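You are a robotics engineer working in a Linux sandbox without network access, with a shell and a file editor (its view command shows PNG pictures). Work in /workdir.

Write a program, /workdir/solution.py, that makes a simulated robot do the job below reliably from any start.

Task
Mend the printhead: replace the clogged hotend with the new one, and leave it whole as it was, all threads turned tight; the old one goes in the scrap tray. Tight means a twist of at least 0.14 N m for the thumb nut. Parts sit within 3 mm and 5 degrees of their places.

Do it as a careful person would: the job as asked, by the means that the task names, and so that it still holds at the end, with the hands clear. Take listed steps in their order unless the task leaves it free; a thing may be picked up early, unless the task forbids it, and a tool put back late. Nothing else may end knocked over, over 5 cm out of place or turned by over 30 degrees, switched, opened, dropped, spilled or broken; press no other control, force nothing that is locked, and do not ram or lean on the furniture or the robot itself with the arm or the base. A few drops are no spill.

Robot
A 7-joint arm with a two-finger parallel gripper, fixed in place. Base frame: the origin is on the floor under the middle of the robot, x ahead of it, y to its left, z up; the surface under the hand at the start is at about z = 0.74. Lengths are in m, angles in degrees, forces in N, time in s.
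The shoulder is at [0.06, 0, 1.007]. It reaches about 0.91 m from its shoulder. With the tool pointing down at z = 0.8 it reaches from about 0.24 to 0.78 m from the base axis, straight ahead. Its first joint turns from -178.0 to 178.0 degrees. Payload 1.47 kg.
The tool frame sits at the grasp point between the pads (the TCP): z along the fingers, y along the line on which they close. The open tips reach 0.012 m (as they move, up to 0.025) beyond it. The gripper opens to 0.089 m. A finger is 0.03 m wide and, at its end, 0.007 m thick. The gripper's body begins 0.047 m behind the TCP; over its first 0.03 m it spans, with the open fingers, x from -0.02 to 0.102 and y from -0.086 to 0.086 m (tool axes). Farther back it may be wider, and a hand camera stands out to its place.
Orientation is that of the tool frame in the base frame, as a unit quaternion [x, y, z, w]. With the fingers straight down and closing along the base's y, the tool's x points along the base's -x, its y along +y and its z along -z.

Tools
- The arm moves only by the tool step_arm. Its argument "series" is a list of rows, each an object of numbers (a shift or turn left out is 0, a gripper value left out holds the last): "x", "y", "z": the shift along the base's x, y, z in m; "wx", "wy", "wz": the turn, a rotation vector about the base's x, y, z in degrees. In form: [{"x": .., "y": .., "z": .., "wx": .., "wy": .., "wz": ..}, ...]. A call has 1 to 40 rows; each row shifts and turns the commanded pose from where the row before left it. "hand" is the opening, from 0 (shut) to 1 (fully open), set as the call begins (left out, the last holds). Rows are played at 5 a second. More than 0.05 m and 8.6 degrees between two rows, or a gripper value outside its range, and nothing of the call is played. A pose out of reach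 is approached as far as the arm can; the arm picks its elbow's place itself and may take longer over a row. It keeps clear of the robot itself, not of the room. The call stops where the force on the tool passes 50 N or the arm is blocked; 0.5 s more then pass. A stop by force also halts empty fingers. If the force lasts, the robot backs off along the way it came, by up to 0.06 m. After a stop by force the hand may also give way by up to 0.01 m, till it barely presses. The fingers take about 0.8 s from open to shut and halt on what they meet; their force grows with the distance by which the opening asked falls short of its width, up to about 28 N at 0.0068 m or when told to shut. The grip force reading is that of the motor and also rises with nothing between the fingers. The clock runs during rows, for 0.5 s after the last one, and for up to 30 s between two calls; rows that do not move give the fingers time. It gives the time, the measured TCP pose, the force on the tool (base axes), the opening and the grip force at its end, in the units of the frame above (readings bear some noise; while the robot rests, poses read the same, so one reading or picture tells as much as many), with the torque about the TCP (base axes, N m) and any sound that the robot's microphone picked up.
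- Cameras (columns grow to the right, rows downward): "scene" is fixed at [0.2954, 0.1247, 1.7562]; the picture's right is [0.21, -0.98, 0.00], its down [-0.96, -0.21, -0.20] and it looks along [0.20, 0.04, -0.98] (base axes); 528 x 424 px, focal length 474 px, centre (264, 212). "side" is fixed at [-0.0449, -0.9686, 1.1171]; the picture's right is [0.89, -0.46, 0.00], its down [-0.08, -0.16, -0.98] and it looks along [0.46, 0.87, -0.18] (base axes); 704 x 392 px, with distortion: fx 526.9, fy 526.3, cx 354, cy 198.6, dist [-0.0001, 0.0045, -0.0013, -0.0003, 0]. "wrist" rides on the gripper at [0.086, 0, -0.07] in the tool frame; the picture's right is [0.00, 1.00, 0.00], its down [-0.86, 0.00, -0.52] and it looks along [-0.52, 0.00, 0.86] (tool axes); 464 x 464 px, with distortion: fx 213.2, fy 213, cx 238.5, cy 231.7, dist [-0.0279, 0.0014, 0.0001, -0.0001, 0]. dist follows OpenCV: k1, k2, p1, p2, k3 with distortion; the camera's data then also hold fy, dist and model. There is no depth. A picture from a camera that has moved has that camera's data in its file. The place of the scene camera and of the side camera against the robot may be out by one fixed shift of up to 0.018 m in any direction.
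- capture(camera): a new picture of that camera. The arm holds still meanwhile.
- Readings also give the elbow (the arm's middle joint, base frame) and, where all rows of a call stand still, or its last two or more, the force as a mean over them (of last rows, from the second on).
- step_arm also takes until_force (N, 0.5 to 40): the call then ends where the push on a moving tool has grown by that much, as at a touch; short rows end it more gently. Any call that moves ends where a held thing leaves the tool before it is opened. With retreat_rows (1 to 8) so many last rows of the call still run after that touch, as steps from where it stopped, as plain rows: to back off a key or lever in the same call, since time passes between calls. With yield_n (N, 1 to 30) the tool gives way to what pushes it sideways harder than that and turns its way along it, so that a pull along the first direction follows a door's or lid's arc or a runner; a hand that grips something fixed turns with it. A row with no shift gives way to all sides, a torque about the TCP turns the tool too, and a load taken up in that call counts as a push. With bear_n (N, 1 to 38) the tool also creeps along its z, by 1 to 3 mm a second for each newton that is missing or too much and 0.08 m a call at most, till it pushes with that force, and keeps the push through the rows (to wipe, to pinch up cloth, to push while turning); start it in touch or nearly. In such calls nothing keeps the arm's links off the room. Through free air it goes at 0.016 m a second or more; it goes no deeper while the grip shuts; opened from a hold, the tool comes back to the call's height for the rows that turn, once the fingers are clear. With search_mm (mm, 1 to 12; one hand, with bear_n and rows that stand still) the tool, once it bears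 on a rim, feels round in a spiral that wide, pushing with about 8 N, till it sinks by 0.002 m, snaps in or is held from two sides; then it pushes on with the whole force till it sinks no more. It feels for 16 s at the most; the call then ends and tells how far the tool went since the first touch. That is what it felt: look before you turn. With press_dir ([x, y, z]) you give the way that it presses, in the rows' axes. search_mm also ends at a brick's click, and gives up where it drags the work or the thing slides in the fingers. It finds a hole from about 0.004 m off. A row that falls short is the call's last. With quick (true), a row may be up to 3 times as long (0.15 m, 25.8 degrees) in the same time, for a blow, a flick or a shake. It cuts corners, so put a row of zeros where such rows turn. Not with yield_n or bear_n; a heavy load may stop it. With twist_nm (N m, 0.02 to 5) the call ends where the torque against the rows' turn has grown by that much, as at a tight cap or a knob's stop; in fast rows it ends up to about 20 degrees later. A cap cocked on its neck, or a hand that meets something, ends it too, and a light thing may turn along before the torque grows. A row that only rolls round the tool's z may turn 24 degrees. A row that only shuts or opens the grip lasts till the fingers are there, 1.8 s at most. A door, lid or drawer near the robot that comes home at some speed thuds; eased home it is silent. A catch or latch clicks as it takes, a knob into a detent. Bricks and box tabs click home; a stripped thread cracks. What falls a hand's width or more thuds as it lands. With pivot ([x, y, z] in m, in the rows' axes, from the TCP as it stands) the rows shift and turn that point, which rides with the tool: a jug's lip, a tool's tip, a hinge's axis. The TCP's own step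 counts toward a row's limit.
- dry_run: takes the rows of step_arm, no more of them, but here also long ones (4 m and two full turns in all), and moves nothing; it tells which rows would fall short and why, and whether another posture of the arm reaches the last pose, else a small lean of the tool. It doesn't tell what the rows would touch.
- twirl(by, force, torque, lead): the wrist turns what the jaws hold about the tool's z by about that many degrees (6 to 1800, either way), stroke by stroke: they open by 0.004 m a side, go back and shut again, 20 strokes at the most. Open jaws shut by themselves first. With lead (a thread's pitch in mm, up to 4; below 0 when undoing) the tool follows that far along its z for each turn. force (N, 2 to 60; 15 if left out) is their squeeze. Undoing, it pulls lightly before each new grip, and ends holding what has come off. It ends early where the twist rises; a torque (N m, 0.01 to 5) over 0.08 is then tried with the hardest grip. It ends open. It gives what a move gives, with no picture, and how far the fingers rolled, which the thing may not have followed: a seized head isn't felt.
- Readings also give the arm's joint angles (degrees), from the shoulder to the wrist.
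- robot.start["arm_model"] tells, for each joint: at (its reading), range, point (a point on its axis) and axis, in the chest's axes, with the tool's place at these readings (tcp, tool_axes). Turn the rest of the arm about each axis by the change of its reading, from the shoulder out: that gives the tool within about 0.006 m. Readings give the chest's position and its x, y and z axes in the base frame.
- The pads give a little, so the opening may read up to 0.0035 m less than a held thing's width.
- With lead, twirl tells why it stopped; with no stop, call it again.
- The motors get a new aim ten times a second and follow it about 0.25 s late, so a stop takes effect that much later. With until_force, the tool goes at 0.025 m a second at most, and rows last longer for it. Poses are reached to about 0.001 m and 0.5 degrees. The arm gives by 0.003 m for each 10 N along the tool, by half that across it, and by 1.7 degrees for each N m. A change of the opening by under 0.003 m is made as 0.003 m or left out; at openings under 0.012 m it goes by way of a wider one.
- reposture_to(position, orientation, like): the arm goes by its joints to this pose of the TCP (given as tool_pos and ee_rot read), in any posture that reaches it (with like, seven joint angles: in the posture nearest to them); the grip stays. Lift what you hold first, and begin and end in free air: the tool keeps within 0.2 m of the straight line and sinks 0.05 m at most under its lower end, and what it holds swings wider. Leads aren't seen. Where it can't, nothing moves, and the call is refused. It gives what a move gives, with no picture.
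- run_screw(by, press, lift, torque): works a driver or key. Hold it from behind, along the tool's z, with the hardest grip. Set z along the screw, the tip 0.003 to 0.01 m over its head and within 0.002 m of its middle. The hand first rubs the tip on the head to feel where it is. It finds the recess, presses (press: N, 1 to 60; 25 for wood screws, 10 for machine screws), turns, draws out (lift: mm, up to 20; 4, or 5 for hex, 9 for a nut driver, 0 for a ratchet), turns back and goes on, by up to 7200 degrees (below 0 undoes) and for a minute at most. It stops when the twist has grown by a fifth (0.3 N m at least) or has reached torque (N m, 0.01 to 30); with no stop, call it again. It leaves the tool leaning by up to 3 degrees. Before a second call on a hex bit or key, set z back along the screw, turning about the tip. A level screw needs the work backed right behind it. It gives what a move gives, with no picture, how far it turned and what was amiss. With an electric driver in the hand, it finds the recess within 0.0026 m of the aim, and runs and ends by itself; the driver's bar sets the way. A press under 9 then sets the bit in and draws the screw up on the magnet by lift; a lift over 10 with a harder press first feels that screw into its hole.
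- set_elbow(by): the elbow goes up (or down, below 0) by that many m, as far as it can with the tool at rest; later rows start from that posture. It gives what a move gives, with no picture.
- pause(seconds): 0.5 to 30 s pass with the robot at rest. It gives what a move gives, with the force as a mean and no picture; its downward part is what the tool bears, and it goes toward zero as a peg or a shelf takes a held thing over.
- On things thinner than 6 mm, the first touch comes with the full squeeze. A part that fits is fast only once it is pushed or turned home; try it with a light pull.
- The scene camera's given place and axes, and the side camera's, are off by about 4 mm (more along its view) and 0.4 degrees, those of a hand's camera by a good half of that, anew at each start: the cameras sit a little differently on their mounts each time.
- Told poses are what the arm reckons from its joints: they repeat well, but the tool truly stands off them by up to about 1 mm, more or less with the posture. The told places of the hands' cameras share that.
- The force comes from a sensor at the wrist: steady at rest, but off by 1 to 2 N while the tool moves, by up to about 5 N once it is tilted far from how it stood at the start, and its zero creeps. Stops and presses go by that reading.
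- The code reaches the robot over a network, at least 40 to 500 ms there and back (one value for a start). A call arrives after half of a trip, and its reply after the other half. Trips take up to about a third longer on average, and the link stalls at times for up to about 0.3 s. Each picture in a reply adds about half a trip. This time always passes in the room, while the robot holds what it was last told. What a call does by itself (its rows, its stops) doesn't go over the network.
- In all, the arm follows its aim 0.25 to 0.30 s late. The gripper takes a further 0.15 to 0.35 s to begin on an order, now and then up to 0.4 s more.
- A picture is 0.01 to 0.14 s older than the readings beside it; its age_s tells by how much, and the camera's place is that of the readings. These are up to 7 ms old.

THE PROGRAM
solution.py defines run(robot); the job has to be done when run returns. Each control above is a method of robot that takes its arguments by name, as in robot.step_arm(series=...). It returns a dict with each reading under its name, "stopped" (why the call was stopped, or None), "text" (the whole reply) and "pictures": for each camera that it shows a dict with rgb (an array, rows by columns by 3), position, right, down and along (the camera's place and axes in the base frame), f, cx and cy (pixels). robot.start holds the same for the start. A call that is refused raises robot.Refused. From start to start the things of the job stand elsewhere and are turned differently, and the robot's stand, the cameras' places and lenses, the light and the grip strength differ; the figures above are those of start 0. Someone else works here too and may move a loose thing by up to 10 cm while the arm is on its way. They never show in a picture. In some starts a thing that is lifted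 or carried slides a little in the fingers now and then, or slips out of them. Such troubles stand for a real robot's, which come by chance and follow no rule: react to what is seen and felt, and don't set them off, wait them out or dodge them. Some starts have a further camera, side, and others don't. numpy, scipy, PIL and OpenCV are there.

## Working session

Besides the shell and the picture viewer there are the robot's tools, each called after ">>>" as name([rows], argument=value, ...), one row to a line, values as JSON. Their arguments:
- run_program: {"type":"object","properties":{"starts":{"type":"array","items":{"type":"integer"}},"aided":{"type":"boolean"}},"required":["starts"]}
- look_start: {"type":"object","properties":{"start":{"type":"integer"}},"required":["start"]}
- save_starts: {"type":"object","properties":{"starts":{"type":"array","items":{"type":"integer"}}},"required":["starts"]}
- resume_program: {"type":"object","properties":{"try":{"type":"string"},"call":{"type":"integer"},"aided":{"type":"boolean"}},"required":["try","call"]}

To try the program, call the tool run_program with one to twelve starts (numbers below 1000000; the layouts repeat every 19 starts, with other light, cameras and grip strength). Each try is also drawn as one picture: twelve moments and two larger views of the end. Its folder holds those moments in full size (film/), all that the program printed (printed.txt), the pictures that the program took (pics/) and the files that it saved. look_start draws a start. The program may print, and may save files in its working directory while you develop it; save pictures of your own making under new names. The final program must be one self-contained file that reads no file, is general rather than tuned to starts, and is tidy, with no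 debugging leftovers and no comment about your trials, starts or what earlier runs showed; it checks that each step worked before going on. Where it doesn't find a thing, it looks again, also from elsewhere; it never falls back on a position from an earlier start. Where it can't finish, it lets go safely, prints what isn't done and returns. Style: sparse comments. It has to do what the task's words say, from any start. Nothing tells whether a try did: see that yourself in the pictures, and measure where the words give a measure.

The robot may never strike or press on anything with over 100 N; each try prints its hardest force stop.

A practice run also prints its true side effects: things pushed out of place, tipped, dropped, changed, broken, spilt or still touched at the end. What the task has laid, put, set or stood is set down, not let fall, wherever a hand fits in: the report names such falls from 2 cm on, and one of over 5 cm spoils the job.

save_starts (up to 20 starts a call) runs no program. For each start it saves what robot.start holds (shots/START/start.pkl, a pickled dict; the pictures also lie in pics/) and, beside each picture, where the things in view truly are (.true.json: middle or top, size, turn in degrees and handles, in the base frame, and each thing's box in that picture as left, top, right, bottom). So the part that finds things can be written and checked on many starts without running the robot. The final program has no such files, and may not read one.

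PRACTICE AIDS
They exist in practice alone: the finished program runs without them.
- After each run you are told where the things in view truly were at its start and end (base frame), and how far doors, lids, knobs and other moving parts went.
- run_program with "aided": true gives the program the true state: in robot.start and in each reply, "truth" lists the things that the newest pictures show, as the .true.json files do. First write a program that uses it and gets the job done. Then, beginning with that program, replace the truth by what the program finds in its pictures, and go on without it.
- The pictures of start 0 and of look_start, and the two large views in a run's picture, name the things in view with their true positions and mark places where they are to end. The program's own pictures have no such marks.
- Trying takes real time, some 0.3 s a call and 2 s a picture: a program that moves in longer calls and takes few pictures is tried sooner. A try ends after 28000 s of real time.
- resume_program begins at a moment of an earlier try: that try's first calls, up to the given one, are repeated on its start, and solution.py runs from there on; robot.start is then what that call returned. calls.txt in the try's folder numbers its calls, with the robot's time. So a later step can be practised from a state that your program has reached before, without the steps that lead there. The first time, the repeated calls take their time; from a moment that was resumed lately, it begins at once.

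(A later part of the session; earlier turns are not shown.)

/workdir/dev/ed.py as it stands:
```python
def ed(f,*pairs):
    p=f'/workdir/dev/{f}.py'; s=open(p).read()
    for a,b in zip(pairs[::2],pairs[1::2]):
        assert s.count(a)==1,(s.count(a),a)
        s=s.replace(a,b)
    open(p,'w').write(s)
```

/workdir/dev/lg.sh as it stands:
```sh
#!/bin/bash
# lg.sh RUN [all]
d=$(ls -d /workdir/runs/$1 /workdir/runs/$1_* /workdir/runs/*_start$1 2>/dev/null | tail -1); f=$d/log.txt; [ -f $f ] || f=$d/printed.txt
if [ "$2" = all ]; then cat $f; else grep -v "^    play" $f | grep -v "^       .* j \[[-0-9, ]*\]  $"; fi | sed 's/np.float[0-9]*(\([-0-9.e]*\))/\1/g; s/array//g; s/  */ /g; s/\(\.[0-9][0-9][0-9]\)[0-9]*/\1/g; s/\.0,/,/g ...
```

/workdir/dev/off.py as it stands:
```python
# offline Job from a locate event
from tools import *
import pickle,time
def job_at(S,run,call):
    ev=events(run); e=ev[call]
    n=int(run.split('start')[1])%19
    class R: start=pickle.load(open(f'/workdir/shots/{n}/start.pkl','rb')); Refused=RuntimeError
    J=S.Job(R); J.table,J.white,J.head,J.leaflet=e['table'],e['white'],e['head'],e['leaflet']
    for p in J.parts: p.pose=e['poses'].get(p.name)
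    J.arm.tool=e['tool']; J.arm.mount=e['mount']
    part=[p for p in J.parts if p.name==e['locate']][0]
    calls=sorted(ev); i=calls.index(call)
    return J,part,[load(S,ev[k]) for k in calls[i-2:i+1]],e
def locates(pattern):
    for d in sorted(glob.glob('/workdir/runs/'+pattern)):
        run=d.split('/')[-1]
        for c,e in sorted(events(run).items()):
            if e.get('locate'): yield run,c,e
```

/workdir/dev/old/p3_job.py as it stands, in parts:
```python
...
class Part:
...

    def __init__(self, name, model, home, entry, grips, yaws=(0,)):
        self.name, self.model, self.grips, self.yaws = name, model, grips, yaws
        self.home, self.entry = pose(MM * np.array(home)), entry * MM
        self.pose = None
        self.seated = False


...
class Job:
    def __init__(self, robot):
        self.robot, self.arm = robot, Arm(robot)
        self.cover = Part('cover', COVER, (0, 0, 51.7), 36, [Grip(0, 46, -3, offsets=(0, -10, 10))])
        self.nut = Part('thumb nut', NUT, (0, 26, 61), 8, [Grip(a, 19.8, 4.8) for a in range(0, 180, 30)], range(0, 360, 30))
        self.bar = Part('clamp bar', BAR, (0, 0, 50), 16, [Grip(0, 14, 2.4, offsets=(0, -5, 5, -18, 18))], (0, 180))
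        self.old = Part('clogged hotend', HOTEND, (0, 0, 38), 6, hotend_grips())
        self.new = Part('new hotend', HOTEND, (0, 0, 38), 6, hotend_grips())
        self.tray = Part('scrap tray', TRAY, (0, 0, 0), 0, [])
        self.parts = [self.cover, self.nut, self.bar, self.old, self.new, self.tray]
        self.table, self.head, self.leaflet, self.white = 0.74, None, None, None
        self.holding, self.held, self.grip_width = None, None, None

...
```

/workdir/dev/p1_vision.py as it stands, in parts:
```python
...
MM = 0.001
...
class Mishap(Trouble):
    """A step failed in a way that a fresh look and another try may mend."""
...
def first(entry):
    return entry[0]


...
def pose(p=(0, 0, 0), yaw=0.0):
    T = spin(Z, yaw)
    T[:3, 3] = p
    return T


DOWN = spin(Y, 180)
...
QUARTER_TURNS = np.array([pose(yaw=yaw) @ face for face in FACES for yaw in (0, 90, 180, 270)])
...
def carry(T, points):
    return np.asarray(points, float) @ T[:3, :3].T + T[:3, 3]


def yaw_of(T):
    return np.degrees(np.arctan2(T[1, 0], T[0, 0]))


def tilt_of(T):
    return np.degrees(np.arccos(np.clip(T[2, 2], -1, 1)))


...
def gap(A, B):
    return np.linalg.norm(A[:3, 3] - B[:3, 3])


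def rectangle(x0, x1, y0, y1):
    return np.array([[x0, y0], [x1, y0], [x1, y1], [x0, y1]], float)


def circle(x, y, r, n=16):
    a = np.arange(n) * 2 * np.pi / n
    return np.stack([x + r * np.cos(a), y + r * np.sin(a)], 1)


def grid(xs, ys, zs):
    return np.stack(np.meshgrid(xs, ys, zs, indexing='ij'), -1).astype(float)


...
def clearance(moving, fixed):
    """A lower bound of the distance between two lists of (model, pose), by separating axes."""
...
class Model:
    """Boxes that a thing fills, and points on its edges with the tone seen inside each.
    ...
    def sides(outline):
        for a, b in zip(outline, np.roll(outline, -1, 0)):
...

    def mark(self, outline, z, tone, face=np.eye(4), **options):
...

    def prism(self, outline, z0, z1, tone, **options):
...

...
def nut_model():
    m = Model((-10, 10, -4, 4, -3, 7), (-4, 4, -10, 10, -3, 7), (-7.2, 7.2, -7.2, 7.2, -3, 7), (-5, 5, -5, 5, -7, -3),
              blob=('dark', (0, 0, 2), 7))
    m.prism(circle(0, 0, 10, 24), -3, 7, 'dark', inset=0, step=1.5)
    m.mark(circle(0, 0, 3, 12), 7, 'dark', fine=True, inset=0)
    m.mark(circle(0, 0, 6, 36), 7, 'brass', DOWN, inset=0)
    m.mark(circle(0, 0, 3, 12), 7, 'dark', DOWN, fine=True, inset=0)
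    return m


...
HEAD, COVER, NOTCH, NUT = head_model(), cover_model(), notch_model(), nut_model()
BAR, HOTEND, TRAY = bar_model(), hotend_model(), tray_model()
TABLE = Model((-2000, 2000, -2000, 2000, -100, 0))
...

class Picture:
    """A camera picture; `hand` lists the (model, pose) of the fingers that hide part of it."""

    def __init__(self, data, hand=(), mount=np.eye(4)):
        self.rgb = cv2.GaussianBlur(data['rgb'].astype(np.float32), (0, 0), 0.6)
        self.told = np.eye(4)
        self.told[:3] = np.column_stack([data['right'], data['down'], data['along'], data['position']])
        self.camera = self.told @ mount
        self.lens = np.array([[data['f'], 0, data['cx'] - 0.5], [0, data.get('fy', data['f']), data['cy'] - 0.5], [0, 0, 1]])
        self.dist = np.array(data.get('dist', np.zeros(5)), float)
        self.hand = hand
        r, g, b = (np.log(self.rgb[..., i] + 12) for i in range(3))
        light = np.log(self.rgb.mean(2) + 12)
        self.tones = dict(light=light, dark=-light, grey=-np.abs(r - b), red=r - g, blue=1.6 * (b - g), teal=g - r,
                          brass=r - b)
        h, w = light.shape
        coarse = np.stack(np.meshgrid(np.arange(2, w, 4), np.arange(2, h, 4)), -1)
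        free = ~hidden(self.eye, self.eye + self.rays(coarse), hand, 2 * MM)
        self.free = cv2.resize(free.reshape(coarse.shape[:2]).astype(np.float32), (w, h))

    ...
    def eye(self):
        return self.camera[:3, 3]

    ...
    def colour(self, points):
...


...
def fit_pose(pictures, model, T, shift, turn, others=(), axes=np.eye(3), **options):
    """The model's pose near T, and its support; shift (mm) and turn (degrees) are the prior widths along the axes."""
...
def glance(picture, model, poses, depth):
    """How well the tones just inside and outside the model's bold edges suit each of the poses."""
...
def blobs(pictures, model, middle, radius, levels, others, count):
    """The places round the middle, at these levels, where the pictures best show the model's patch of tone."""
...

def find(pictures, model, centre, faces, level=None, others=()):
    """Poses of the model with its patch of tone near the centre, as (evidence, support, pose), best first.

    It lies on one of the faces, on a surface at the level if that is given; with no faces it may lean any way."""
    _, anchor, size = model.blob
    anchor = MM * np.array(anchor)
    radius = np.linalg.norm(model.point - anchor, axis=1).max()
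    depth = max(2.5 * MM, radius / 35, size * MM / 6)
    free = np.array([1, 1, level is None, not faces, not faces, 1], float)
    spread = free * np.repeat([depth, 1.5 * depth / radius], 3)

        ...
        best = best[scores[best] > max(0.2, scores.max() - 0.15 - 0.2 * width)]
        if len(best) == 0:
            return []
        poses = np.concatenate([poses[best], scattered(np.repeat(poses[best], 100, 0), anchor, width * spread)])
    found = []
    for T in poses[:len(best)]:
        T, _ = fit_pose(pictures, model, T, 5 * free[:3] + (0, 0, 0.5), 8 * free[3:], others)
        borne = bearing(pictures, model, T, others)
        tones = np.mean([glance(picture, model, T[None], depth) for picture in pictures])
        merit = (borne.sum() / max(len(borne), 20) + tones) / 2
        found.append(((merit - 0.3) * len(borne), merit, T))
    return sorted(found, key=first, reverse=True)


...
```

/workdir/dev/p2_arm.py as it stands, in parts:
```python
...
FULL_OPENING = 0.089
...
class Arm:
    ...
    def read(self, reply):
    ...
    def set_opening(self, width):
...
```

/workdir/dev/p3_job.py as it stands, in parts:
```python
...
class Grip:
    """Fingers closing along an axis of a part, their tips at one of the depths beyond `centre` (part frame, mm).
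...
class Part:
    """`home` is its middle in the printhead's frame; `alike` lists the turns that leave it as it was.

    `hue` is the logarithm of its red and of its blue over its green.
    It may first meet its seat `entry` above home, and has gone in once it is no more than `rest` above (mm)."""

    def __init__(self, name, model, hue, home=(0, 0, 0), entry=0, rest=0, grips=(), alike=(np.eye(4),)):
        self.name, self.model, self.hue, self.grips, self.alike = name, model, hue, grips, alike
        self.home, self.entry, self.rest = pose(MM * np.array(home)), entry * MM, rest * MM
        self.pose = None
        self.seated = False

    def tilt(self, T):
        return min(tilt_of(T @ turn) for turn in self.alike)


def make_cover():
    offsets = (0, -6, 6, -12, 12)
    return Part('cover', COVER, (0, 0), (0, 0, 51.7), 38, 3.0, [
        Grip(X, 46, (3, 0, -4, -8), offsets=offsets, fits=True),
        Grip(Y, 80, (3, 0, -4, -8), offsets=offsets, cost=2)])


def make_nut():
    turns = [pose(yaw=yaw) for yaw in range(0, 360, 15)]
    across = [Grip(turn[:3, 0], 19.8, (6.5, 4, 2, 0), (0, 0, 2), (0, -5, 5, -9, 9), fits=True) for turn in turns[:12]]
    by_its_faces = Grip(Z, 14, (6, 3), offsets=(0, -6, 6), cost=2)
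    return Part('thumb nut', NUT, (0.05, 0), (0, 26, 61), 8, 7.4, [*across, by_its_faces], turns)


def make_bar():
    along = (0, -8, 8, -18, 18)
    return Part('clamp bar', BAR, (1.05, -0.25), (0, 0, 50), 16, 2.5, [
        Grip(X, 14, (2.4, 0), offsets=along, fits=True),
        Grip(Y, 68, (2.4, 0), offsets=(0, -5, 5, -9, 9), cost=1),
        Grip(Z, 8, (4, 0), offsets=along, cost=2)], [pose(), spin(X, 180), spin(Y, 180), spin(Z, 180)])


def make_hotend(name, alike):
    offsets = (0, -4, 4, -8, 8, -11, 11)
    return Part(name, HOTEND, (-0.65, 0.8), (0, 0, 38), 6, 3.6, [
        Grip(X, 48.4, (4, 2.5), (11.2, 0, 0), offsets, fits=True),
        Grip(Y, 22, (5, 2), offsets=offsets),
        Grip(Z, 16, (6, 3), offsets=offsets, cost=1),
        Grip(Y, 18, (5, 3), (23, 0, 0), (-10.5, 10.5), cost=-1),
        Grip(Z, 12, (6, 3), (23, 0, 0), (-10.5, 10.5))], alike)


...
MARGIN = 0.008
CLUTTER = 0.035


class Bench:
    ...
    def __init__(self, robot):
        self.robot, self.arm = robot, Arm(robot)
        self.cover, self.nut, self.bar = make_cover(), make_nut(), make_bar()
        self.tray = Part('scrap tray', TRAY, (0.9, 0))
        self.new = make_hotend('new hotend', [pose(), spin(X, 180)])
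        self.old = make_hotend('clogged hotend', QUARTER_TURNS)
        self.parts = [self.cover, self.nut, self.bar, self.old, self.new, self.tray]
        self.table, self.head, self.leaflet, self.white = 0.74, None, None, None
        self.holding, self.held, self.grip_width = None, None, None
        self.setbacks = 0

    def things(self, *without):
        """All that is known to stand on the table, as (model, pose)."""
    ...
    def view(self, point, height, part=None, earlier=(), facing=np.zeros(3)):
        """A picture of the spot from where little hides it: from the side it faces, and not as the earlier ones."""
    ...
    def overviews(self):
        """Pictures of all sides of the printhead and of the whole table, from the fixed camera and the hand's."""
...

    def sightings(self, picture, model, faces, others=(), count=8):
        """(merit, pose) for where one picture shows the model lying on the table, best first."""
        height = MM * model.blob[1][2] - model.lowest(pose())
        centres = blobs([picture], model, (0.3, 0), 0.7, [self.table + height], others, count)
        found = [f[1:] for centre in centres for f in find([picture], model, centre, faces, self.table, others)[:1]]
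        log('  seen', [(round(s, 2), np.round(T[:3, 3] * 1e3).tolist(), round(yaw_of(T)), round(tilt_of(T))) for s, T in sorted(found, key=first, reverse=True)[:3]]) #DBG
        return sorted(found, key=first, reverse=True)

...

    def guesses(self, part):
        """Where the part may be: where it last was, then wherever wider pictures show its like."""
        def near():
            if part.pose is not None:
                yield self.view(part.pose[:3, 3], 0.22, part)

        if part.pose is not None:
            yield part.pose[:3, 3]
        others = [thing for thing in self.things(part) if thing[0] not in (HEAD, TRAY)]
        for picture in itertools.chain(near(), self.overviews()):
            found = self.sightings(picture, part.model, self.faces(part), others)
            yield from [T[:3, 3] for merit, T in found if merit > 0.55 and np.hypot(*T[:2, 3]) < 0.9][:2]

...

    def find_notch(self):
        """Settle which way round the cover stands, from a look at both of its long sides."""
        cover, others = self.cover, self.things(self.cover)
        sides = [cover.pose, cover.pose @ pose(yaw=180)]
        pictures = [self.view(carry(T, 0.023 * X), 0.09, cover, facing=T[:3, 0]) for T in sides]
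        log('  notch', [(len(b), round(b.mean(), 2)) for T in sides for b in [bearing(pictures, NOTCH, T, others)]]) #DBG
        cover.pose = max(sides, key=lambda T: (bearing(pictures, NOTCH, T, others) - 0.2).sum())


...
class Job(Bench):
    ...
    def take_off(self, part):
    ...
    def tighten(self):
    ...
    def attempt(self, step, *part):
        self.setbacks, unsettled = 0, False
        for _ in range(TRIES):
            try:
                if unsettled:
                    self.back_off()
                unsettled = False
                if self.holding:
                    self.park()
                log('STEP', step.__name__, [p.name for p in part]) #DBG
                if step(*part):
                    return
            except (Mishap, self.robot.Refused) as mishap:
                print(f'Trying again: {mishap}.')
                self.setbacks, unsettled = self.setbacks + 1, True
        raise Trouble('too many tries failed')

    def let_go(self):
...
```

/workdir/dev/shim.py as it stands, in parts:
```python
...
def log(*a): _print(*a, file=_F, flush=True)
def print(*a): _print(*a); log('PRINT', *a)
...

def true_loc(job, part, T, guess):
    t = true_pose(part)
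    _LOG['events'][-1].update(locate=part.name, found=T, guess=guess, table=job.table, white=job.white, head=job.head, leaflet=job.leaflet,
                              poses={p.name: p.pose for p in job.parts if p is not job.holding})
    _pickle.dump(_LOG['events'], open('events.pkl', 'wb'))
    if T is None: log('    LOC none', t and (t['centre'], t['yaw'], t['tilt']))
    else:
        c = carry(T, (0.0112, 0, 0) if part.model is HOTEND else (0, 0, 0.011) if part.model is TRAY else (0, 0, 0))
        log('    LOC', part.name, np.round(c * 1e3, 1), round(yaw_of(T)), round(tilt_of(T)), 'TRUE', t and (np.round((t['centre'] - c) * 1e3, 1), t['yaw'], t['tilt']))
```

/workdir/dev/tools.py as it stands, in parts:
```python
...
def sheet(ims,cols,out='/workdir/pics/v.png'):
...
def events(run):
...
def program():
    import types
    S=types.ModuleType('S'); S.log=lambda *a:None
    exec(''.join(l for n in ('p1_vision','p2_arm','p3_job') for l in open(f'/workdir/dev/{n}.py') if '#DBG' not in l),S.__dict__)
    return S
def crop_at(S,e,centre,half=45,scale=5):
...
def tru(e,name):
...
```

View /workdir/pics/v.png

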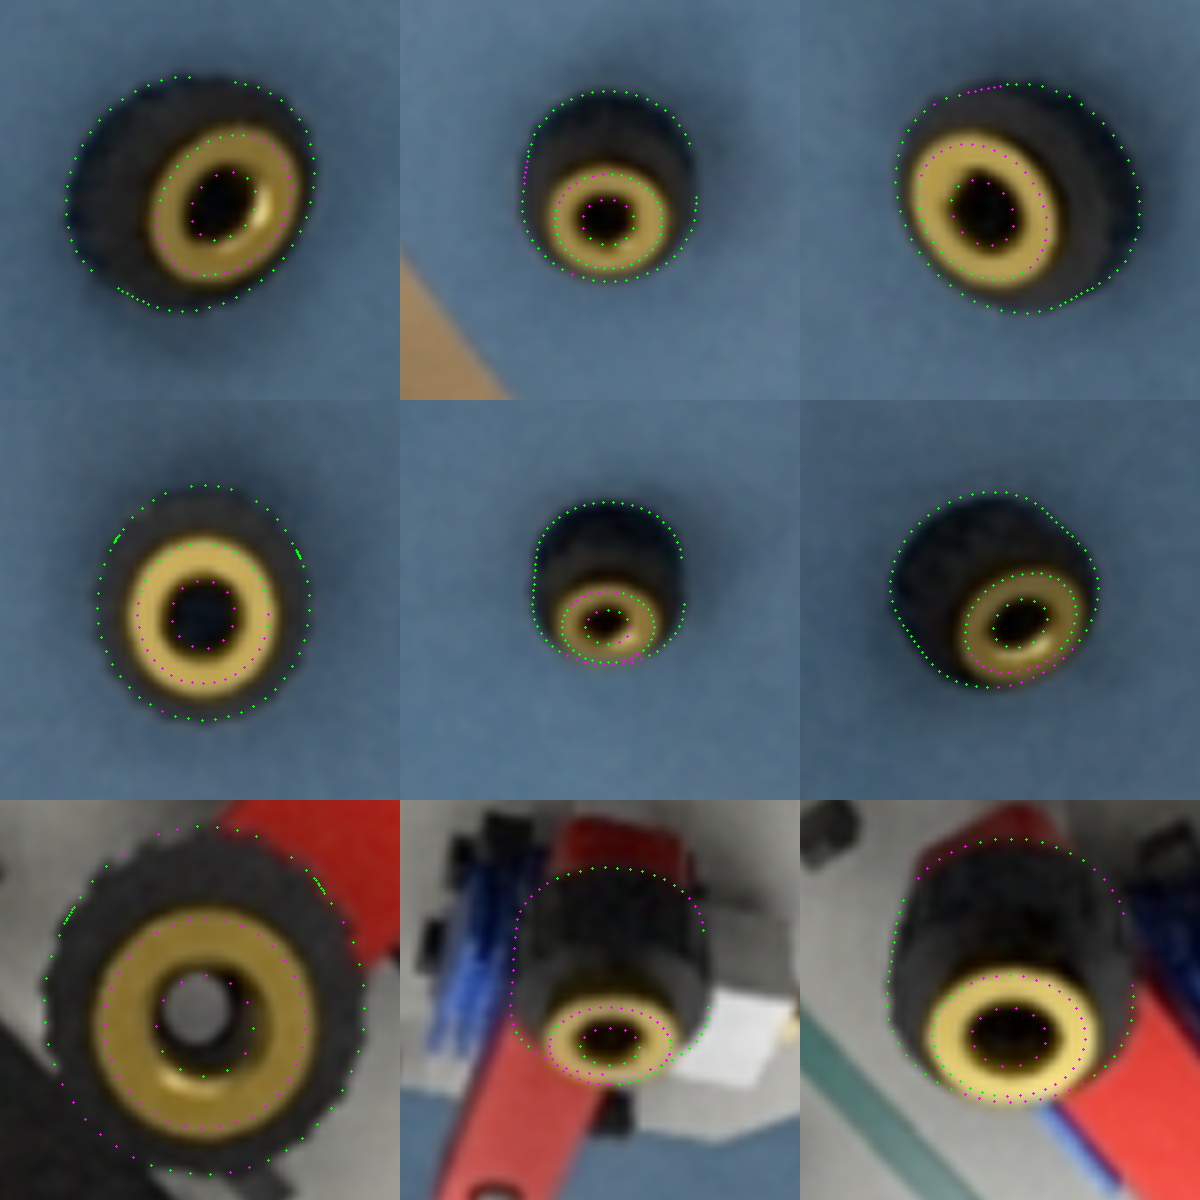

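```bash
cd /workdir/dev; cat > t.py <<'E'
from off import *
S=program(); MM=1e-3
def nut(R,rc,rh,rt):
    m = S.Model((-10, 10, -4, 4, -3, 7), (-4, 4, -10, 10, -3, 7), (-7.2, 7.2, -7.2, 7.2, -3, 7), (-5, 5, -5, 5, -7, -3),blob=('dark', (0, 0, 2), 7))
    m.prism(S.circle(0, 0, R, 24), -3, 7, 'dark', inset=0, step=1.5)
    m.mark(S.circle(0, 0, rt, 12), 7, 'dark', fine=True, inset=0)
    m.mark(S.circle(0, 0, rc, 36), 7, 'brass', S.DOWN, inset=0)
    m.mark(S.circle(0, 0, rh, 12), 7, 'dark', S.DOWN, fine=True, inset=0)
    return m
cases=[]
for run,c in [('024_start953',249),('024_start953',403),('024_start953',284)]+[(r,c) for r,c,e in locates('024_start95[12456]') if e['locate']=='thumb nut']+[('023_start17',286),('023_start6',253)]:
    J,part,pics,e=job_at(S,run,c); t=tru(e,'thumb nut'); cases.append((pics,S.pose(t['centre'])@(S.DOWN if t['tilt']>90 else np.eye(4)),J.things(part)))
for p in ((10,6,3,3),(10,6.6,3.3,3),(9.8,6.6,3.3,3),(9.6,6.6,3.3,3),(9.8,6.4,3.3,3.3),(9.8,6.8,3.5,2.8)):
    m=nut(*p); print(p,[round(float(S.fit_pose(pics,m,T,(3,3,2),(0,0,0),o)[1]),2) for pics,T,o in cases])
E
OPENBLAS_NUM_THREADS=1 python3 t.py
```

```text
(10, 6, 3, 3) [0.76, 0.74, 0.5, 0.81, 0.78, 0.78, 0.86, 0.8, 0.74, 0.59]
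(10, 6.6, 3.3, 3) [0.89, 0.82, 0.62, 0.81, 0.78, 0.78, 0.86, 0.8, 0.74, 0.59]
(9.8, 6.6, 3.3, 3) [0.84, 0.77, 0.6, 0.74, 0.74, 0.73, 0.81, 0.72, 0.72, 0.55]
(9.6, 6.6, 3.3, 3) [0.75, 0.7, 0.56, 0.7, 0.66, 0.68, 0.72, 0.65, 0.62, 0.42]
(9.8, 6.4, 3.3, 3.3) [0.83, 0.77, 0.59, 0.73, 0.75, 0.73, 0.81, 0.72, 0.72, 0.57]
(9.8, 6.8, 3.5, 2.8) [0.8, 0.74, 0.57, 0.73, 0.72, 0.71, 0.8, 0.7, 0.7, 0.53]
```

```bash
cd /workdir/dev; python3 - <<'E'
from ed import ed
ed('p1_vision',
"""    m.mark(circle(0, 0, 6, 36), 7, 'brass', DOWN, inset=0)
    m.mark(circle(0, 0, 3, 12), 7, 'dark', DOWN, fine=True, inset=0)
""","""    m.mark(circle(0, 0, 6.6, 36), 7, 'brass', DOWN, inset=0)
    m.mark(circle(0, 0, 3.3, 12), 7, 'dark', DOWN, fine=True, inset=0)
""",
"(-7.2, 7.2, -7.2, 7.2, -3, 7), (-5, 5, -5, 5, -7, -3),","(-7.2, 7.2, -7.2, 7.2, -3, 7), (-5.5, 5.5, -5.5, 5.5, -7, -3),",
"""def find(pictures, model, centre, faces, level=None, others=()):
    \"\"\"Poses of the model with its patch of tone near the centre, as (evidence, support, pose), best first.
""","""def find(pictures, model, centre, faces, level=None, others=(), doubt=None):
    \"\"\"Poses of the model with its patch of tone near the centre, as (evidence, merit, pose), best first.
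""",
"""        merit = (borne.sum() / max(len(borne), 20) + tones) / 2
""","""        merit = (borne.sum() / max(len(borne), 20) + tones) / 2 - (doubt(T) if doubt else 0)
""",
"""def rectangle(""","""def across(a, b):
    \"\"\"The distance between two points as seen from above.\"\"\"
    return np.hypot(*(a - b)[:2])


def rectangle(""")
ed('p3_job',
"    across = [Grip(turn[:3, 0]","    by_its_rim = [Grip(turn[:3, 0]","[*across, by_its_faces]","[*by_its_rim, by_its_faces]",
"""    def sightings(self, picture, model, faces, others=(), count=8):""","""    def sightings(self, picture, model, faces, others=(), doubt=None, count=8):""",
"""        found = [f[1:] for centre in centres for f in find([picture], model, centre, faces, self.table, others)[:1]]
""","""        found = [f[1:] for c in centres for f in find([picture], model, c, faces, self.table, others, doubt)[:1]]
""",
"""        self.setbacks = 0

    def things""","""        self.setbacks, self.letdowns = 0, []

    def things""",
)
s=open('p3_job.py').read()
a=s.index("    def guesses(self, part):"); b=s.index("    def find_notch")
s=s[:a]+'''    def doubt(self, part, T):
        """Against a pose speaks that it sinks into something or rests on nothing, and that it has failed before."""
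        room = clearance([(part.model, T)], [(TABLE, pose((0, 0, self.table))), *self.things(part)])
        sound = -3 * MM < room < 6 * MM or across(T[:3, 3], carry(self.head, part.home[:3, 3])) < 6 * MM
        return 0.25 * (not sound) + 0.06 * sum(gap(T, other) < 0.008 for other in self.letdowns)

    def guesses(self, part):
        """Where the part may be: where it last was, where wider pictures show its like, and all round the base plate."""
        def near():
            if part.pose is not None:
                yield self.view(part.pose[:3, 3], 0.22, part)

        if part.pose is not None:
            yield part.pose[:3, 3]
        others = [thing for thing in self.things(part) if thing[0] not in (HEAD, TRAY)]
        for picture in itertools.chain(near(), self.overviews()):
            found = self.sightings(picture, part.model, self.faces(part), others, lambda T: self.doubt(part, T))
            yield from [T[:3, 3] for merit, T in found if merit > 0.55 and np.hypot(*T[:2, 3]) < 0.9][:2]
        yield from carry(self.head, MM * grid((-110, -55, 0, 55), (-52, 52), 10).reshape(-1, 3))

    def is_it(self, part, pictures, T):
        """Whether the thing at T has the part's hue; the clogged hotend is known by its scorched, brown block."""
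        def hue(points):
            red, green, blue = np.median([np.log(p.colour(carry(T, points)) / self.white) for p in pictures], 0)
            return np.array([red, blue]) - green

        model = part.model
        log('    hue', part.name, hue((model.point - 2 * MM * model.out)[(model.tone == model.tone[0]) & ~model.fine]).round(2)) #DBG
        if np.linalg.norm(hue((model.point - 2 * MM * model.out)[(model.tone == model.tone[0]) & ~model.fine]) - part.hue) > 0.5:
            return False
        block = MM * grid((21, 23, 25), (-3, 0, 3), (-2, 2))
        return model is not HOTEND or (hue(block) @ (1, -1) > 0.25) == (part is self.old)

    def measure(self, part, pictures, around):
        """(merit, pose) of the part near that point. Lying flat on the table is likelier than raised or leaning."""
        others, faces, best = self.things(part), self.faces(part), (0, 0, None)
        ways = [(1.0, faces, self.table), (0.9, faces, None), (0.8, (), None)][:1 if part is self.tray else 3]
        levels = self.table + np.arange(0.006, 0.075, 0.004)
        for centre in [around, *blobs(pictures, part.model, around, 0.07, levels, others, 6)]:
            for weight, *way in ways:
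                for evidence, merit, T in find(pictures, part.model, centre, *way, others, lambda T: self.doubt(part, T))[:1]:
                    log('    way', weight, round(evidence), round(merit, 2), np.round(T[:3, 3] * 1e3, 1), round(yaw_of(T)), round(tilt_of(T))) #DBG
                    if weight * evidence > best[0] and self.is_it(part, pictures, T):
                        best = weight * evidence, merit, T
            if best[1] > 0.75:
                break
        return best[1:]

    def locate(self, part):
        """Find the loose part and measure its pose from three sides. A poor match counts only if there is no other."""
        log('  locate', part.name) #DBG
        if not self.holding and self.arm.opening < FULL_OPENING:
            self.arm.set_opening(FULL_OPENING)
        height, tried, best = 0.15 if part is self.tray else 0.09, [], (0.35, None)
        for guess in self.guesses(part):
            while best[0] < GOOD_MATCH and all(across(guess, spot) > 0.02 for spot in tried):
                pictures = []
                for _ in range(3):
                    pictures.append(self.view(guess, height, part, pictures))
                tried.append(guess)
                merit, T = self.measure(part, pictures, guess)
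                true_loc(self, part, T, guess, merit) #DBG
                if merit > best[0] and across(guess, T[:3, 3]) < 0.035:
                    best = merit, T
                if merit > 0.45:
                    guess = T[:3, 3]
            if best[0] >= GOOD_MATCH:
                break
        if best[1] is None:
            raise Mishap(f'the {part.name} was not found')
        part.pose = best[1]
        return True

'''+s[b:]
s=s.replace("CLUTTER = 0.035\n","CLUTTER = 0.035\nGOOD_MATCH = 0.63\n")
open('p3_job.py','w').write(s)
ed('p3_job',"""        self.setbacks, unsettled = 0, False
""","""        self.setbacks, self.letdowns, unsettled = 0, [], False
""","""                self.setbacks, unsettled = self.setbacks + 1, True
""","""                self.setbacks, unsettled = self.setbacks + 1, True
                self.letdowns += [p.pose for p in part if p.pose is not None]
""")
ed('shim',"def true_loc(job, part, T, guess):","def true_loc(job, part, T, guess, merit):","log('    LOC', part.name,","log('    LOC', part.name, round(merit, 2),")
E
cat > lm.py <<'E'
# re-measure all logged locates
from off import *
import multiprocessing as mp
S=program()
def one(a):
    run,c=a
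    J,part,pics,e=job_at(S,run,c); t0=time.time()
    merit,T=J.measure(part,pics,e['guess']); t=tru(e,{'cover':'head cover'}.get(part.name,part.name))
    d=None
    if T is not None and t:
        d=np.linalg.norm(S.carry(T,(0.0112,0,0) if part.model is S.HOTEND else (0,0,0.011) if part.model is S.TRAY else (0,0,0))-t['centre'])*1e3
    near=t and np.hypot(*(e['guess']-t['centre'])[:2])*1e3
    return run[2:],c,part.name,round(float(merit),2),d and round(d,1),T is not None and round(S.tilt_of(T)),t and t['tilt'],near and round(near),round(time.time()-t0)
if __name__=='__main__':
    L=[(r,c) for p in sys.argv[2:] for r,c,e in locates(p) if sys.argv[1] in e['locate'] or sys.argv[1]=='all']
    with mp.Pool(2) as P:
        for r in P.imap(one,L): print(*r,flush=True)
E
export OMP_NUM_THREADS=1 OPENBLAS_NUM_THREADS=1; timeout 570 python3 lm.py nut 024_start953 023_start6 023_start11
```

```text
4_start953 167 thumb nut 0.9 0.4 0 0 1 4
4_start953 190 thumb nut 0.45 83.5 62 180 111 20
4_start953 198 thumb nut 0.46 166.0 90 180 191 20
4_start953 204 thumb nut 0.55 None 64 None None 22
4_start953 223 thumb nut 0.54 105.5 57 180 158 22
4_start953 229 thumb nut 0.44 99.6 52 180 140 22
4_start953 235 thumb nut 0.49 None 63 None None 22
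4_start953 243 thumb nut 0.0 None False 180 161 22
4_start953 249 thumb nut 0.76 1.0 180 180 6 3
4_start953 284 thumb nut 0.51 11.7 90 180 1 20
4_start953 293 thumb nut 0.62 1.1 180 180 11 20
4_start953 299 thumb nut 0.5 98.8 90 180 51 20
4_start953 305 thumb nut 0.67 4.2 0 180 63 20
4_start953 311 thumb nut 0.49 None 33 None None 20
4_start953 318 thumb nut 0.52 110.4 58 180 83 20
4_start953 338 thumb nut 0.55 110.2 55 180 103 22
4_start953 345 thumb nut 0.45 None 94 None None 22
4_start953 351 thumb nut 0.43 122.6 55 180 110 22
4_start953 359 thumb nut 0.0 None False None None 21
4_start953 365 thumb nut 0.31 None 90 None None 20
4_start953 372 thumb nut 0.66 0.8 180 180 72 20
4_start953 378 thumb nut 0.68 1.1 180 180 1 22
4_start953 403 thumb nut 0.75 0.4 180 180 2 21
4_start953 423 thumb nut 0.96 0.9 0 0 40 5
4_start953 429 thumb nut 0.96 0.7 0 0 1 3
3_start6 224 thumb nut 0.86 0.7 0 0 1 3
3_start6 253 thumb nut 0.61 0.9 0 0 1 22
3_start6 290 thumb nut 0.65 0.8 0 0 1 21
3_start6 327 thumb nut 0.62 0.9 0 0 1 21
3_start6 358 thumb nut 0.84 0.9 0 0 2 3
3_start6 391 thumb nut 0.61 1.0 0 0 1 20
3_start6 415 thumb nut 0.65 1.1 2 0 0 21
3_start6 424 thumb nut 0.66 0.9 0 0 3 21
3_start6 462 thumb nut 0.63 0.7 0 0 1 23
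3_start11 175 thumb nut 0.77 1.4 0 0 1 4
3_start11 208 thumb nut 0.59 1.6 0 0 1 23
3_start11 238 thumb nut 0.79 1.7 0 0 2 4
3_start11 271 thumb nut 0.59 1.8 0 0 2 22
```

```bash
cd /workdir/dev; python3 - <<'E'
from ed import ed
ed('p1_vision',
"""    def lowest(self, T):""","""    def kinds(self):
        \"\"\"A number for each of the quarter turns, the same for those in which the thing looks alike.\"\"\"
        turned = self.point @ QUARTER_TURNS[:, :3, :3].transpose(0, 2, 1) / MM
        looks = np.hstack([turned.mean(1), turned.std(1)]).round().astype(int)
        return np.unique(looks, axis=0, return_inverse=True)[1].ravel()

    def lowest(self, T):""",
"""    for keep, width in ((16, 1), (12, 0.7), (8, 0.4), (4, 0)):""","""    for keep, width in ((12, 1), (8, 0.7), (6, 0.4), (4, 0)):""",
"""        kinds = np.einsum('nij,kij->nk', poses[order], QUARTER_TURNS).argmax(1)
""","""        kinds = model.kinds()[np.einsum('nij,kij->nk', poses[order], QUARTER_TURNS).argmax(1)]
""")
ed('p3_job',"""            part.seated = self.tighten()
            return part.seated
""","""            part.seated = True
            return self.tighten() or not self.take_off(part)
""","GOOD_MATCH = 0.63","GOOD_MATCH = 0.62")
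E
python3 -c "
from tools import *
S=program()
for m in (S.NUT,S.BAR,S.HOTEND,S.COVER,S.TRAY,S.HEAD): print(len(set(m.kinds())))"
export OMP_NUM_THREADS=1 OPENBLAS_NUM_THREADS=1; timeout 570 python3 lm.py nut 024_start953 | awk '{printf "%s %s %s %s/%s %s %ss | ", $2,$5,$6,$7,$8,$9,$10}'; timeout 300 python3 lm.py all 024_start951 024_start959 023_start17 | grep -v nut
```

```text
6
6
12
12
12
24
167 0.91 0.4 0/0 1 3s | 190 0.43 79.6 61/180 111 15s | 198 0.41 227.7 0/180 191 16s | 204 0.48 None 57/None None 17s | 223 0.51 161.8 57/180 158 16s | 229 0.47 104.1 56/180 140 17s | 235 0.51 None 57/None None 17s | 243 0.0 None False/180 161 17s | 249 0.76 1.0 180/180 6 3s | 284 0.6 0.6 180/180 1 16s | 293 0.63 1.1 180/180 11 17s | 299 0.52 87.2 90/180 51 17s | 305 0.69 1.5 180/180 63 16s | 311 0.48 None 22/None None 17s | 318 0.51 109.4 58/180 83 15s | 338 0.55 110.0 55/180 103 16s | 345 0.45 None 94/None None 15s | 351 0.47 119.7 52/180 110 16s | 359 0.0 None False/None None 17s | 365 0.33 None 90/None None 16s | 372 0.67 0.7 180/180 72 16s | 378 0.67 1.0 180/180 1 17s | 403 0.75 0.4 180/180 2 16s | 423 0.96 0.9 0/0 40 4s | 429 0.96 0.7 0/0 1 3s | 4_start951 21 new hotend 0.79 2.1 0 0 14 5
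4_start951 28 scrap tray 0.7 3.0 0 0 13 2
4_start951 115 scrap tray 0.75 2.6 0 0 2 1
4_start951 121 clogged hotend 0.84 1.5 180 0 35 9
4_start951 127 clogged hotend 0.81 1.2 0 0 11 5
4_start951 147 scrap tray 0.69 1.9 0 0 1 4
4_start951 160 new hotend 0.8 2.1 0 0 12 4
4_start951 169 new hotend 0.8 1.3 0 0 43 9
4_start951 175 new hotend 0.84 1.5 180 0 12 4
4_start951 205 clamp bar 0.0 None False 0 1 18
4_start951 214 clamp bar 0.36 None 90 None None 18
4_start951 220 clamp bar 0.0 None False None None 16
4_start951 226 clamp bar 0.51 None 102 None None 17
4_start951 232 clamp bar 0.51 None 24 None None 16
4_start951 238 clamp bar 0.42 None 90 None None 17
4_start951 244 clamp bar 0.6 None 130 None None 14
4_start951 252 clamp bar 0.46 None 90 None None 14
4_start951 262 clamp bar 0.39 None 94 None None 15
4_start951 268 clamp bar 0.89 1.7 180 0 79 5
4_start951 284 clamp bar 0.49 488.1 101 0 546 15
4_start951 308 clamp bar 0.0 None False 0 393 13
4_start951 317 clamp bar 0.45 451.6 95 0 412 16
4_start951 323 clamp bar 0.37 511.2 57 0 451 14
4_start951 331 clamp bar 0.93 1.6 180 0 3 3
4_start951 397 cover 0.88 1.8 0 0 1 2
4_start959 21 new hotend 0.0 None False 0 520 26
4_start959 31 new hotend 0.83 1.7 0 0 14 5
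4_start959 38 scrap tray 0.79 0.4 0 0 6 1
4_start959 125 scrap tray 0.83 0.5 0 0 0 1
4_start959 131 clogged hotend 0.83 0.9 0 180 78 9
4_start959 137 clogged hotend 0.81 0.5 180 180 11 5
4_start959 164 new hotend 0.8 1.8 180 0 12 5
4_start959 194 clamp bar 0.0 None False 0 1 12
4_start959 259 cover 0.91 1.4 0 0 1 3
3_start17 23 new hotend 0.74 2.6 180 11 14 31
3_start17 30 scrap tray 0.85 1.3 0 0 7 1
3_start17 57 cover 0.81 1.9 180 0 27 5
3_start17 142 scrap tray 0.91 2.0 0 0 1 1
3_start17 148 clogged hotend 0.0 None False 180 143 31
3_start17 156 clogged hotend 0.92 2.1 0 180 9 5
3_start17 183 new hotend 0.67 3.2 0 0 79 33
3_start17 189 new hotend 0.85 2.8 0 0 13 5
3_start17 221 clamp bar 0.91 1.3 0 0 2 3
3_start17 360 cover 0.92 2.0 0 0 2 3
```

```bash
cd /workdir/dev; cat > t.py <<'E'
from off import *
S=program(); MM=1e-3
ims=[]
for run,c in (('024_start951',205),('024_start959',194)):
    J,part,pics,e=job_at(S,run,c); t=tru(e,part.name)
    for ev,m,T in S.find(pics,part.model,e['guess'],S.FACES,J.table,J.things(part)):
        model=part.model; pts=(model.point - 2 * MM * model.out)[(model.tone == model.tone[0]) & ~model.fine]
        print(round(ev),round(m,2),np.round(T[:3,3]*1e3),J.doubt(part,T),J.is_it(part,pics,T),np.round([np.log(p.colour(S.carry(T,pts))/J.white) for p in pics],2).tolist(),J.white)
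    evs=events(run); calls=sorted(evs); i=calls.index(c)
    for k in calls[i-2:i+1]: ims.append(crop_at(S,evs[k],t['centre'],half=60,scale=3))
sheet(ims,3)
E
python3 t.py; ./lg.sh 024_start951 | awk '/STEP put_on \[.clamp/{f=1} /STEP put_on \[.thumb/{f=0} f' | grep -vE " way .* 0\.[0-5][0-9]* \[" | cut -c1-150 | head -50
```

```text
237 0.9 [513. 206. 743.] 0.0 False [[0.3400000035762787, -1.1399999856948853, -1.309999942779541], [-0.10000000149011612, -1.659999966621399, -1.7999999523162842], [-0.2199999988079071, -1.7999999523162842, -1.8799999952316284]] [173.86725 172.02446 156.45255]
93 0.57 [513. 207. 745.] 0.0 False [[0.3400000035762787, -1.149999976158142, -1.3200000524520874], [-0.09000000357627869, -1.6799999475479126, -1.8200000524520874], [-0.20999999344348907, -1.8200000524520874, -2.0]] [173.86725 172.02446 156.45255]
278 0.94 [396. 167. 743.] 0.0 False [[0.10000000149011612, -1.4900000095367432, -1.690000057220459], [-0.18000000715255737, -1.7300000190734863, -1.9199999570846558], [0.17000000178813934, -1.090000033378601, -1.2300000190734863]] [199.01935 186.56895 175.59918]
97 0.54 [396. 165. 748.] 0.0 False [[0.10000000149011612, -1.5299999713897705, -1.7200000286102295], [-0.15000000596046448, -1.7100000381469727, -1.8899999856948853], [0.23999999463558197, -1.0199999809265137, -1.149999976158142]] [199.01935 186.56895 175.59918]
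STEP put_on ['clamp bar']
 locate clamp bar
@wrist205 way 1.0 237 0.9 [512.7 205.8 743.3] 115 0
 hue clamp bar 1.39 0.18
 way 0.9 236 0.9 [512.6 205.8 743.3] 115 180
 hue clamp bar 1.45 0.17
 way 0.8 237 0.9 [512.7 205.7 743.2] -65 179
 hue clamp bar 1.43 0.16
 LOC none ([0.514, 0.206, 0.744], -66, 0)
@wrist207 seen [(0.98, [513, 205, 743.0], -65, 180), (0.53, [456, -49, 746.0], -5, 90), (0.5, [455, 433, 746.0], -36, 90)]
@scene208 seen [(0.71, [681, -234, 746.0], 108, 90), (0.71, [681, -295, 746.0], -89, 90), (0.67, [619, -323, 746.0], 84, 90)]
 hue clamp bar 0.53 0.0
 hue clamp bar 0.25 0.2
 hue clamp bar 0.1 0.14
 LOC none None
 hue clamp bar 0.75 0.04
 LOC clamp bar [ 613.4 -217.3 795.5] 76 50 TRUE None
 hue clamp bar 0.7 -0.0
 way 0.8 128 0.73 [ 573.6 -219.9 753.7] 0 100
 hue clamp bar 0.98 0.04
 LOC clamp bar [ 573.6 -219.9 753.7] 0 100 TRUE None
 hue clamp bar 0.85 0.04
 hue clamp bar 0.91 -0.0
 hue clamp bar 0.74 0.05
 LOC clamp bar [ 656.8 -278.6 762.6] 34 28 TRUE None
 hue clamp bar 0.84 0.1
 way 0.9 154 0.66 [ 573.8 -282.4 755.6] 9 90
 hue clamp bar 1.21 -0.01
 way 0.8 152 0.64 [ 576.1 -279.1 756.9] -11 97
 LOC clamp bar [ 573.8 -282.4 755.6] 9 90 TRUE None
 LOC none None
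@wrist246 seen [(0.6, [669, -300, 746.0], 172, 90), (0.56, [637, -195, 743.0], -90, 180), (0.51, [600, -195, 743.0], -90, 180)]
 way 0.8 110 0.62 [ 575. -241.3 755.1] 27 98
 hue clamp bar 1.22 -0.01
 LOC clamp bar [ 575. -241.3 755.1] 27 98 TRUE None
@wrist254 seen [(0.83, [512, 206, 743.0], -65, 0), (0.49, [568, -38, 743.0], -90, 0), (0.49, [579, 253, 743.0], 90, 0)]
@wrist256 seen [(0.76, [611, -328, 743.0], -90, 0), (0.6, [532, 129, 773.0], 69, 90), (0.51, [705, -20, 746.0], 176, 90)]
 hue clamp bar 0.91 -0.01
 LOC clamp bar [ 660.7 -287.7 758.7] 66 116 TRUE None
@wrist268 way 1.0 252 0.89 [512.9 204.9 743.3] 115 0
 hue clamp bar 1.48 -0.18
 way 0.9 252 0.89 [512.9 204.9 743.3] -65 0
 way 0.8 249 0.88 [513. 204.9 743.5] -65 2
 LOC clamp bar [512.9 204.9 743.3] 115 0 TRUE (([1.1, 1.1, 0.7]), -66, 0)
@wrist270 seen [(0.92, [511, 205, 743.0], -66, 180), (0.88, [571, -261, 746.0], -169, 90), (0.56, [656, -187, 746.0], 91, 90)]
@wrist272 seen [(0.88, [512, 206, 743.0], -66, 180), (0.55, [675, -230, 743.0], 1, 0), (0.54, [618, -191, 746.0], 53, 90)]
@scene273 seen [(0.98, [519, 203, 743.0], -65, 0), (0.72, [680, -234, 746.0], -14, 90), (0.7, [681, -294, 746.0], 118, 90)]
@wrist275 seen [(0.95, [512, 205, 743.0], 115, 180), (0.7, [635, -325, 743.0], -91, 180), (0.66, [599, -324, 746.0], -88, 90)]
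@wrist277 seen [(0.82, [514, 206, 743.0], 115, 180), (0.5, [575, 327, 743.0], -89, 0), (0.49, [575, 253, 743.0], -90, 180)]
@scene278 seen [(0.98, [519, 203, 743.0], -65, 180), (0.72, [649, -323, 746.0], -80, 90), (0.71, [681, -235, 746.0], 113, 90)]
```

View /workdir/pics/v.png

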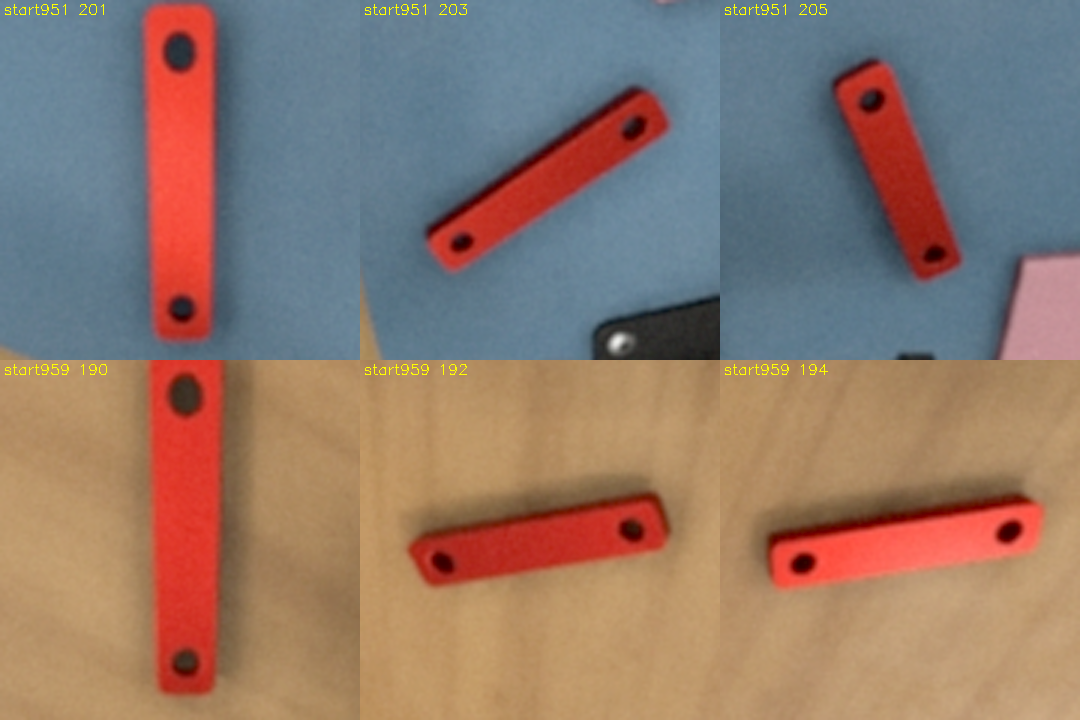

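```bash
cd /workdir/dev; python3 - <<'E'
from ed import ed
ed('p1_vision',
"""class Picture:
""","""def tones(rgb):
    r, g, b = np.moveaxis(np.log(rgb), -1, 0)
    light = np.log(rgb.mean(-1))
    return dict(light=light, dark=-light, grey=-np.abs(r - b), red=r - g, blue=1.6 * (b - g), teal=g - r, brass=r - b)


class Picture:
""",
"""        r, g, b = (np.log(self.rgb[..., i] + 12) for i in range(3))
        light = np.log(self.rgb.mean(2) + 12)
        self.tones = dict(light=light, dark=-light, grey=-np.abs(r - b), red=r - g, blue=1.6 * (b - g), teal=g - r,
                          brass=r - b)
        h, w = light.shape
""","""        self.tones = tones(self.rgb + 12)
        h, w = self.rgb.shape[:2]
""",
"""        tones = np.mean([glance(picture, model, T[None], depth) for picture in pictures])
        merit = (borne.sum() / max(len(borne), 20) + tones) / 2 -""","""        suited = np.mean([glance(picture, model, T[None], depth) for picture in pictures])
        merit = (borne.sum() / max(len(borne), 20) + suited) / 2 -""",
"""    def kinds(self):""","""    def interior(self):
        \"\"\"Points just inside the main outline.\"\"\"
        return (self.point - 2 * MM * self.out)[(self.tone == self.tone[0]) & ~self.fine]

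    def kinds(self):""")
s=open('p3_job.py').read()
a=s.index("    def is_it(self"); b=s.index("    def locate(self")
s=s[:a]+'''    def shade(self, pictures, points, tone):
        """How strong that tone is at the points, against the printhead's white."""
        return np.median([tones(picture.colour(points) / self.white)[tone] for picture in pictures])

    def measure(self, part, pictures, around):
        """(merit, pose) of the part near that point. Lying flat on the table is likelier than raised or leaning."""
        model, others, faces = part.model, self.things(part), self.faces(part)
        tone, anchor, _ = model.blob
        ways = [(1.0, faces, self.table), (0.9, faces, None), (0.8, (), None)][:1 if part is self.tray else 3]

        def doubt(T):
            pale = self.shade(pictures, carry(T, model.interior()), tone) < LEAST_SHADE[tone]
            scorched = self.shade(pictures, carry(T, HEATER_BLOCK), 'brass') > 0.25
            return self.doubt(part, T) + 0.3 * pale + (model is HOTEND and scorched != (part is self.old))

        def search(centre):
            found = [(weight * evidence, merit, T) for weight, *way in ways
                     for evidence, merit, T in find(pictures, model, centre, *way, others, doubt)[:1]]
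            log('    way', [(round(e), round(m, 2), np.round(T[:3, 3] * 1e3).tolist(), round(yaw_of(T)), round(tilt_of(T))) for e, m, T in found if m > 0.45]) #DBG
            return found

        best = (0, 0, None)
        for centre in [around, *blobs(pictures, model, around, 0.07, self.table + np.arange(6, 75, 4) * MM, others, 6)]:
            best = max([best, *search(centre)], key=first)
            if best[1] > 0.75:
                break
        if best[2] is not None:
            best = max([best, *search(carry(best[2], MM * np.array(anchor)))], key=first)
        return best[1:]

'''+s[b:]
open('p3_job.py','w').write(s)
ed('p3_job',"GOOD_MATCH = 0.62\n","""GOOD_MATCH = 0.68
LEAST_SHADE = dict(grey=-0.35, dark=0.6, red=0.55, blue=0.7)
HEATER_BLOCK = MM * grid((21, 23, 25), (-3, 0, 3), (-2, 2))
""",
"""    `hue` is the logarithm of its red and of its blue over its green.
""","","model, hue, home","model, home","self.name, self.model, self.hue, self.grips, self.alike = name, model, hue, grips, alike","self.name, self.model, self.grips, self.alike = name, model, grips, alike",
"COVER, (0, 0), (0, 0, 51.7)","COVER, (0, 0, 51.7)","NUT, (0.05, 0), ","NUT, ","BAR, (1.05, -0.25), ","BAR, ","HOTEND, (-0.65, 0.8), ","HOTEND, ",
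"""        self.cover, self.nut, self.bar = make_cover(), make_nut(), make_bar()
        self.tray = Part('scrap tray', TRAY, (0.9, 0))
""","""        self.cover, self.nut, self.bar, self.tray = make_cover(), make_nut(), make_bar(), Part('scrap tray', TRAY)
""")
E
export OMP_NUM_THREADS=1 OPENBLAS_NUM_THREADS=1; timeout 570 python3 lm.py all 024_start951 024_start959 023_start17 | awk '{printf "%s %s %s %s %s/%s %s %ss\n", $2,$(NF-6),$(NF-5),$(NF-4),$(NF-3),$(NF-2),$(NF-1),$NF}' | paste - - -
```

```text
21 hotend 0.79 2.1 0/0 14 10s	28 tray 0.7 3.0 0/0 13 2s	115 tray 0.75 2.5 0/0 2 2s
121 hotend 0.84 1.5 0/0 35 14s	127 hotend 0.81 1.2 180/0 11 10s	147 tray 0.81 2.2 0/0 1 2s
160 hotend 0.8 2.1 0/0 12 9s	169 hotend 0.8 1.3 0/0 43 13s	175 hotend 0.84 1.5 180/0 12 10s
205 bar 0.9 1.6 180/0 1 6s	214 bar 0.36 None 90/None None 21s	220 bar 0.0 None False/None None 18s
226 bar 0.49 None 100/None None 23s	232 bar 0.39 None 90/None None 21s	238 bar 0.49 None 76/None None 20s
244 bar 0.58 None 90/None None 17s	252 bar 0.49 None 90/None None 16s	262 bar 0.0 None False/None None 15s
268 bar 0.89 1.6 180/0 79 7s	284 bar 0.47 493.5 101/0 546 17s	308 bar 0.0 None False/0 393 13s
317 bar 0.38 458.6 90/0 412 16s	323 bar 0.43 515.1 129/0 451 15s	331 bar 0.93 1.6 0/0 3 5s
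363 nut 0.83 1.7 0/0 1 5s	397 cover 0.88 1.8 0/0 1 5s	21 hotend 0.0 None False/0 520 26s
31 hotend 0.83 1.7 0/0 14 9s	38 tray 0.79 0.4 0/0 6 2s	125 tray 0.83 0.5 0/0 0 1s
131 hotend 0.83 0.9 0/180 78 13s	137 hotend 0.81 0.5 0/180 11 9s	164 hotend 0.8 1.8 0/0 12 10s
194 bar 0.94 1.0 180/0 1 5s	224 nut 0.88 1.1 0/0 0 6s	259 cover 0.91 1.4 0/0 1 6s
23 hotend 0.74 2.6 0/11 14 36s	30 tray 0.85 1.3 0/0 7 2s	57 cover 0.88 2.0 0/0 27 6s
142 tray 0.91 2.0 0/0 1 2s	148 hotend 0.0 None False/180 143 33s	156 hotend 0.92 2.1 0/180 9 10s
183 hotend 0.67 3.3 0/0 79 35s	189 hotend 0.85 2.8 180/0 13 9s	221 bar 0.91 1.3 0/0 2 5s
253 nut 0.87 2.5 0/0 2 5s	286 nut 0.72 1.7 0/0 2 19s	323 nut 0.68 1.7 0/0 2 19s
360 cover 0.92 2.0 0/0 2 6s		
```

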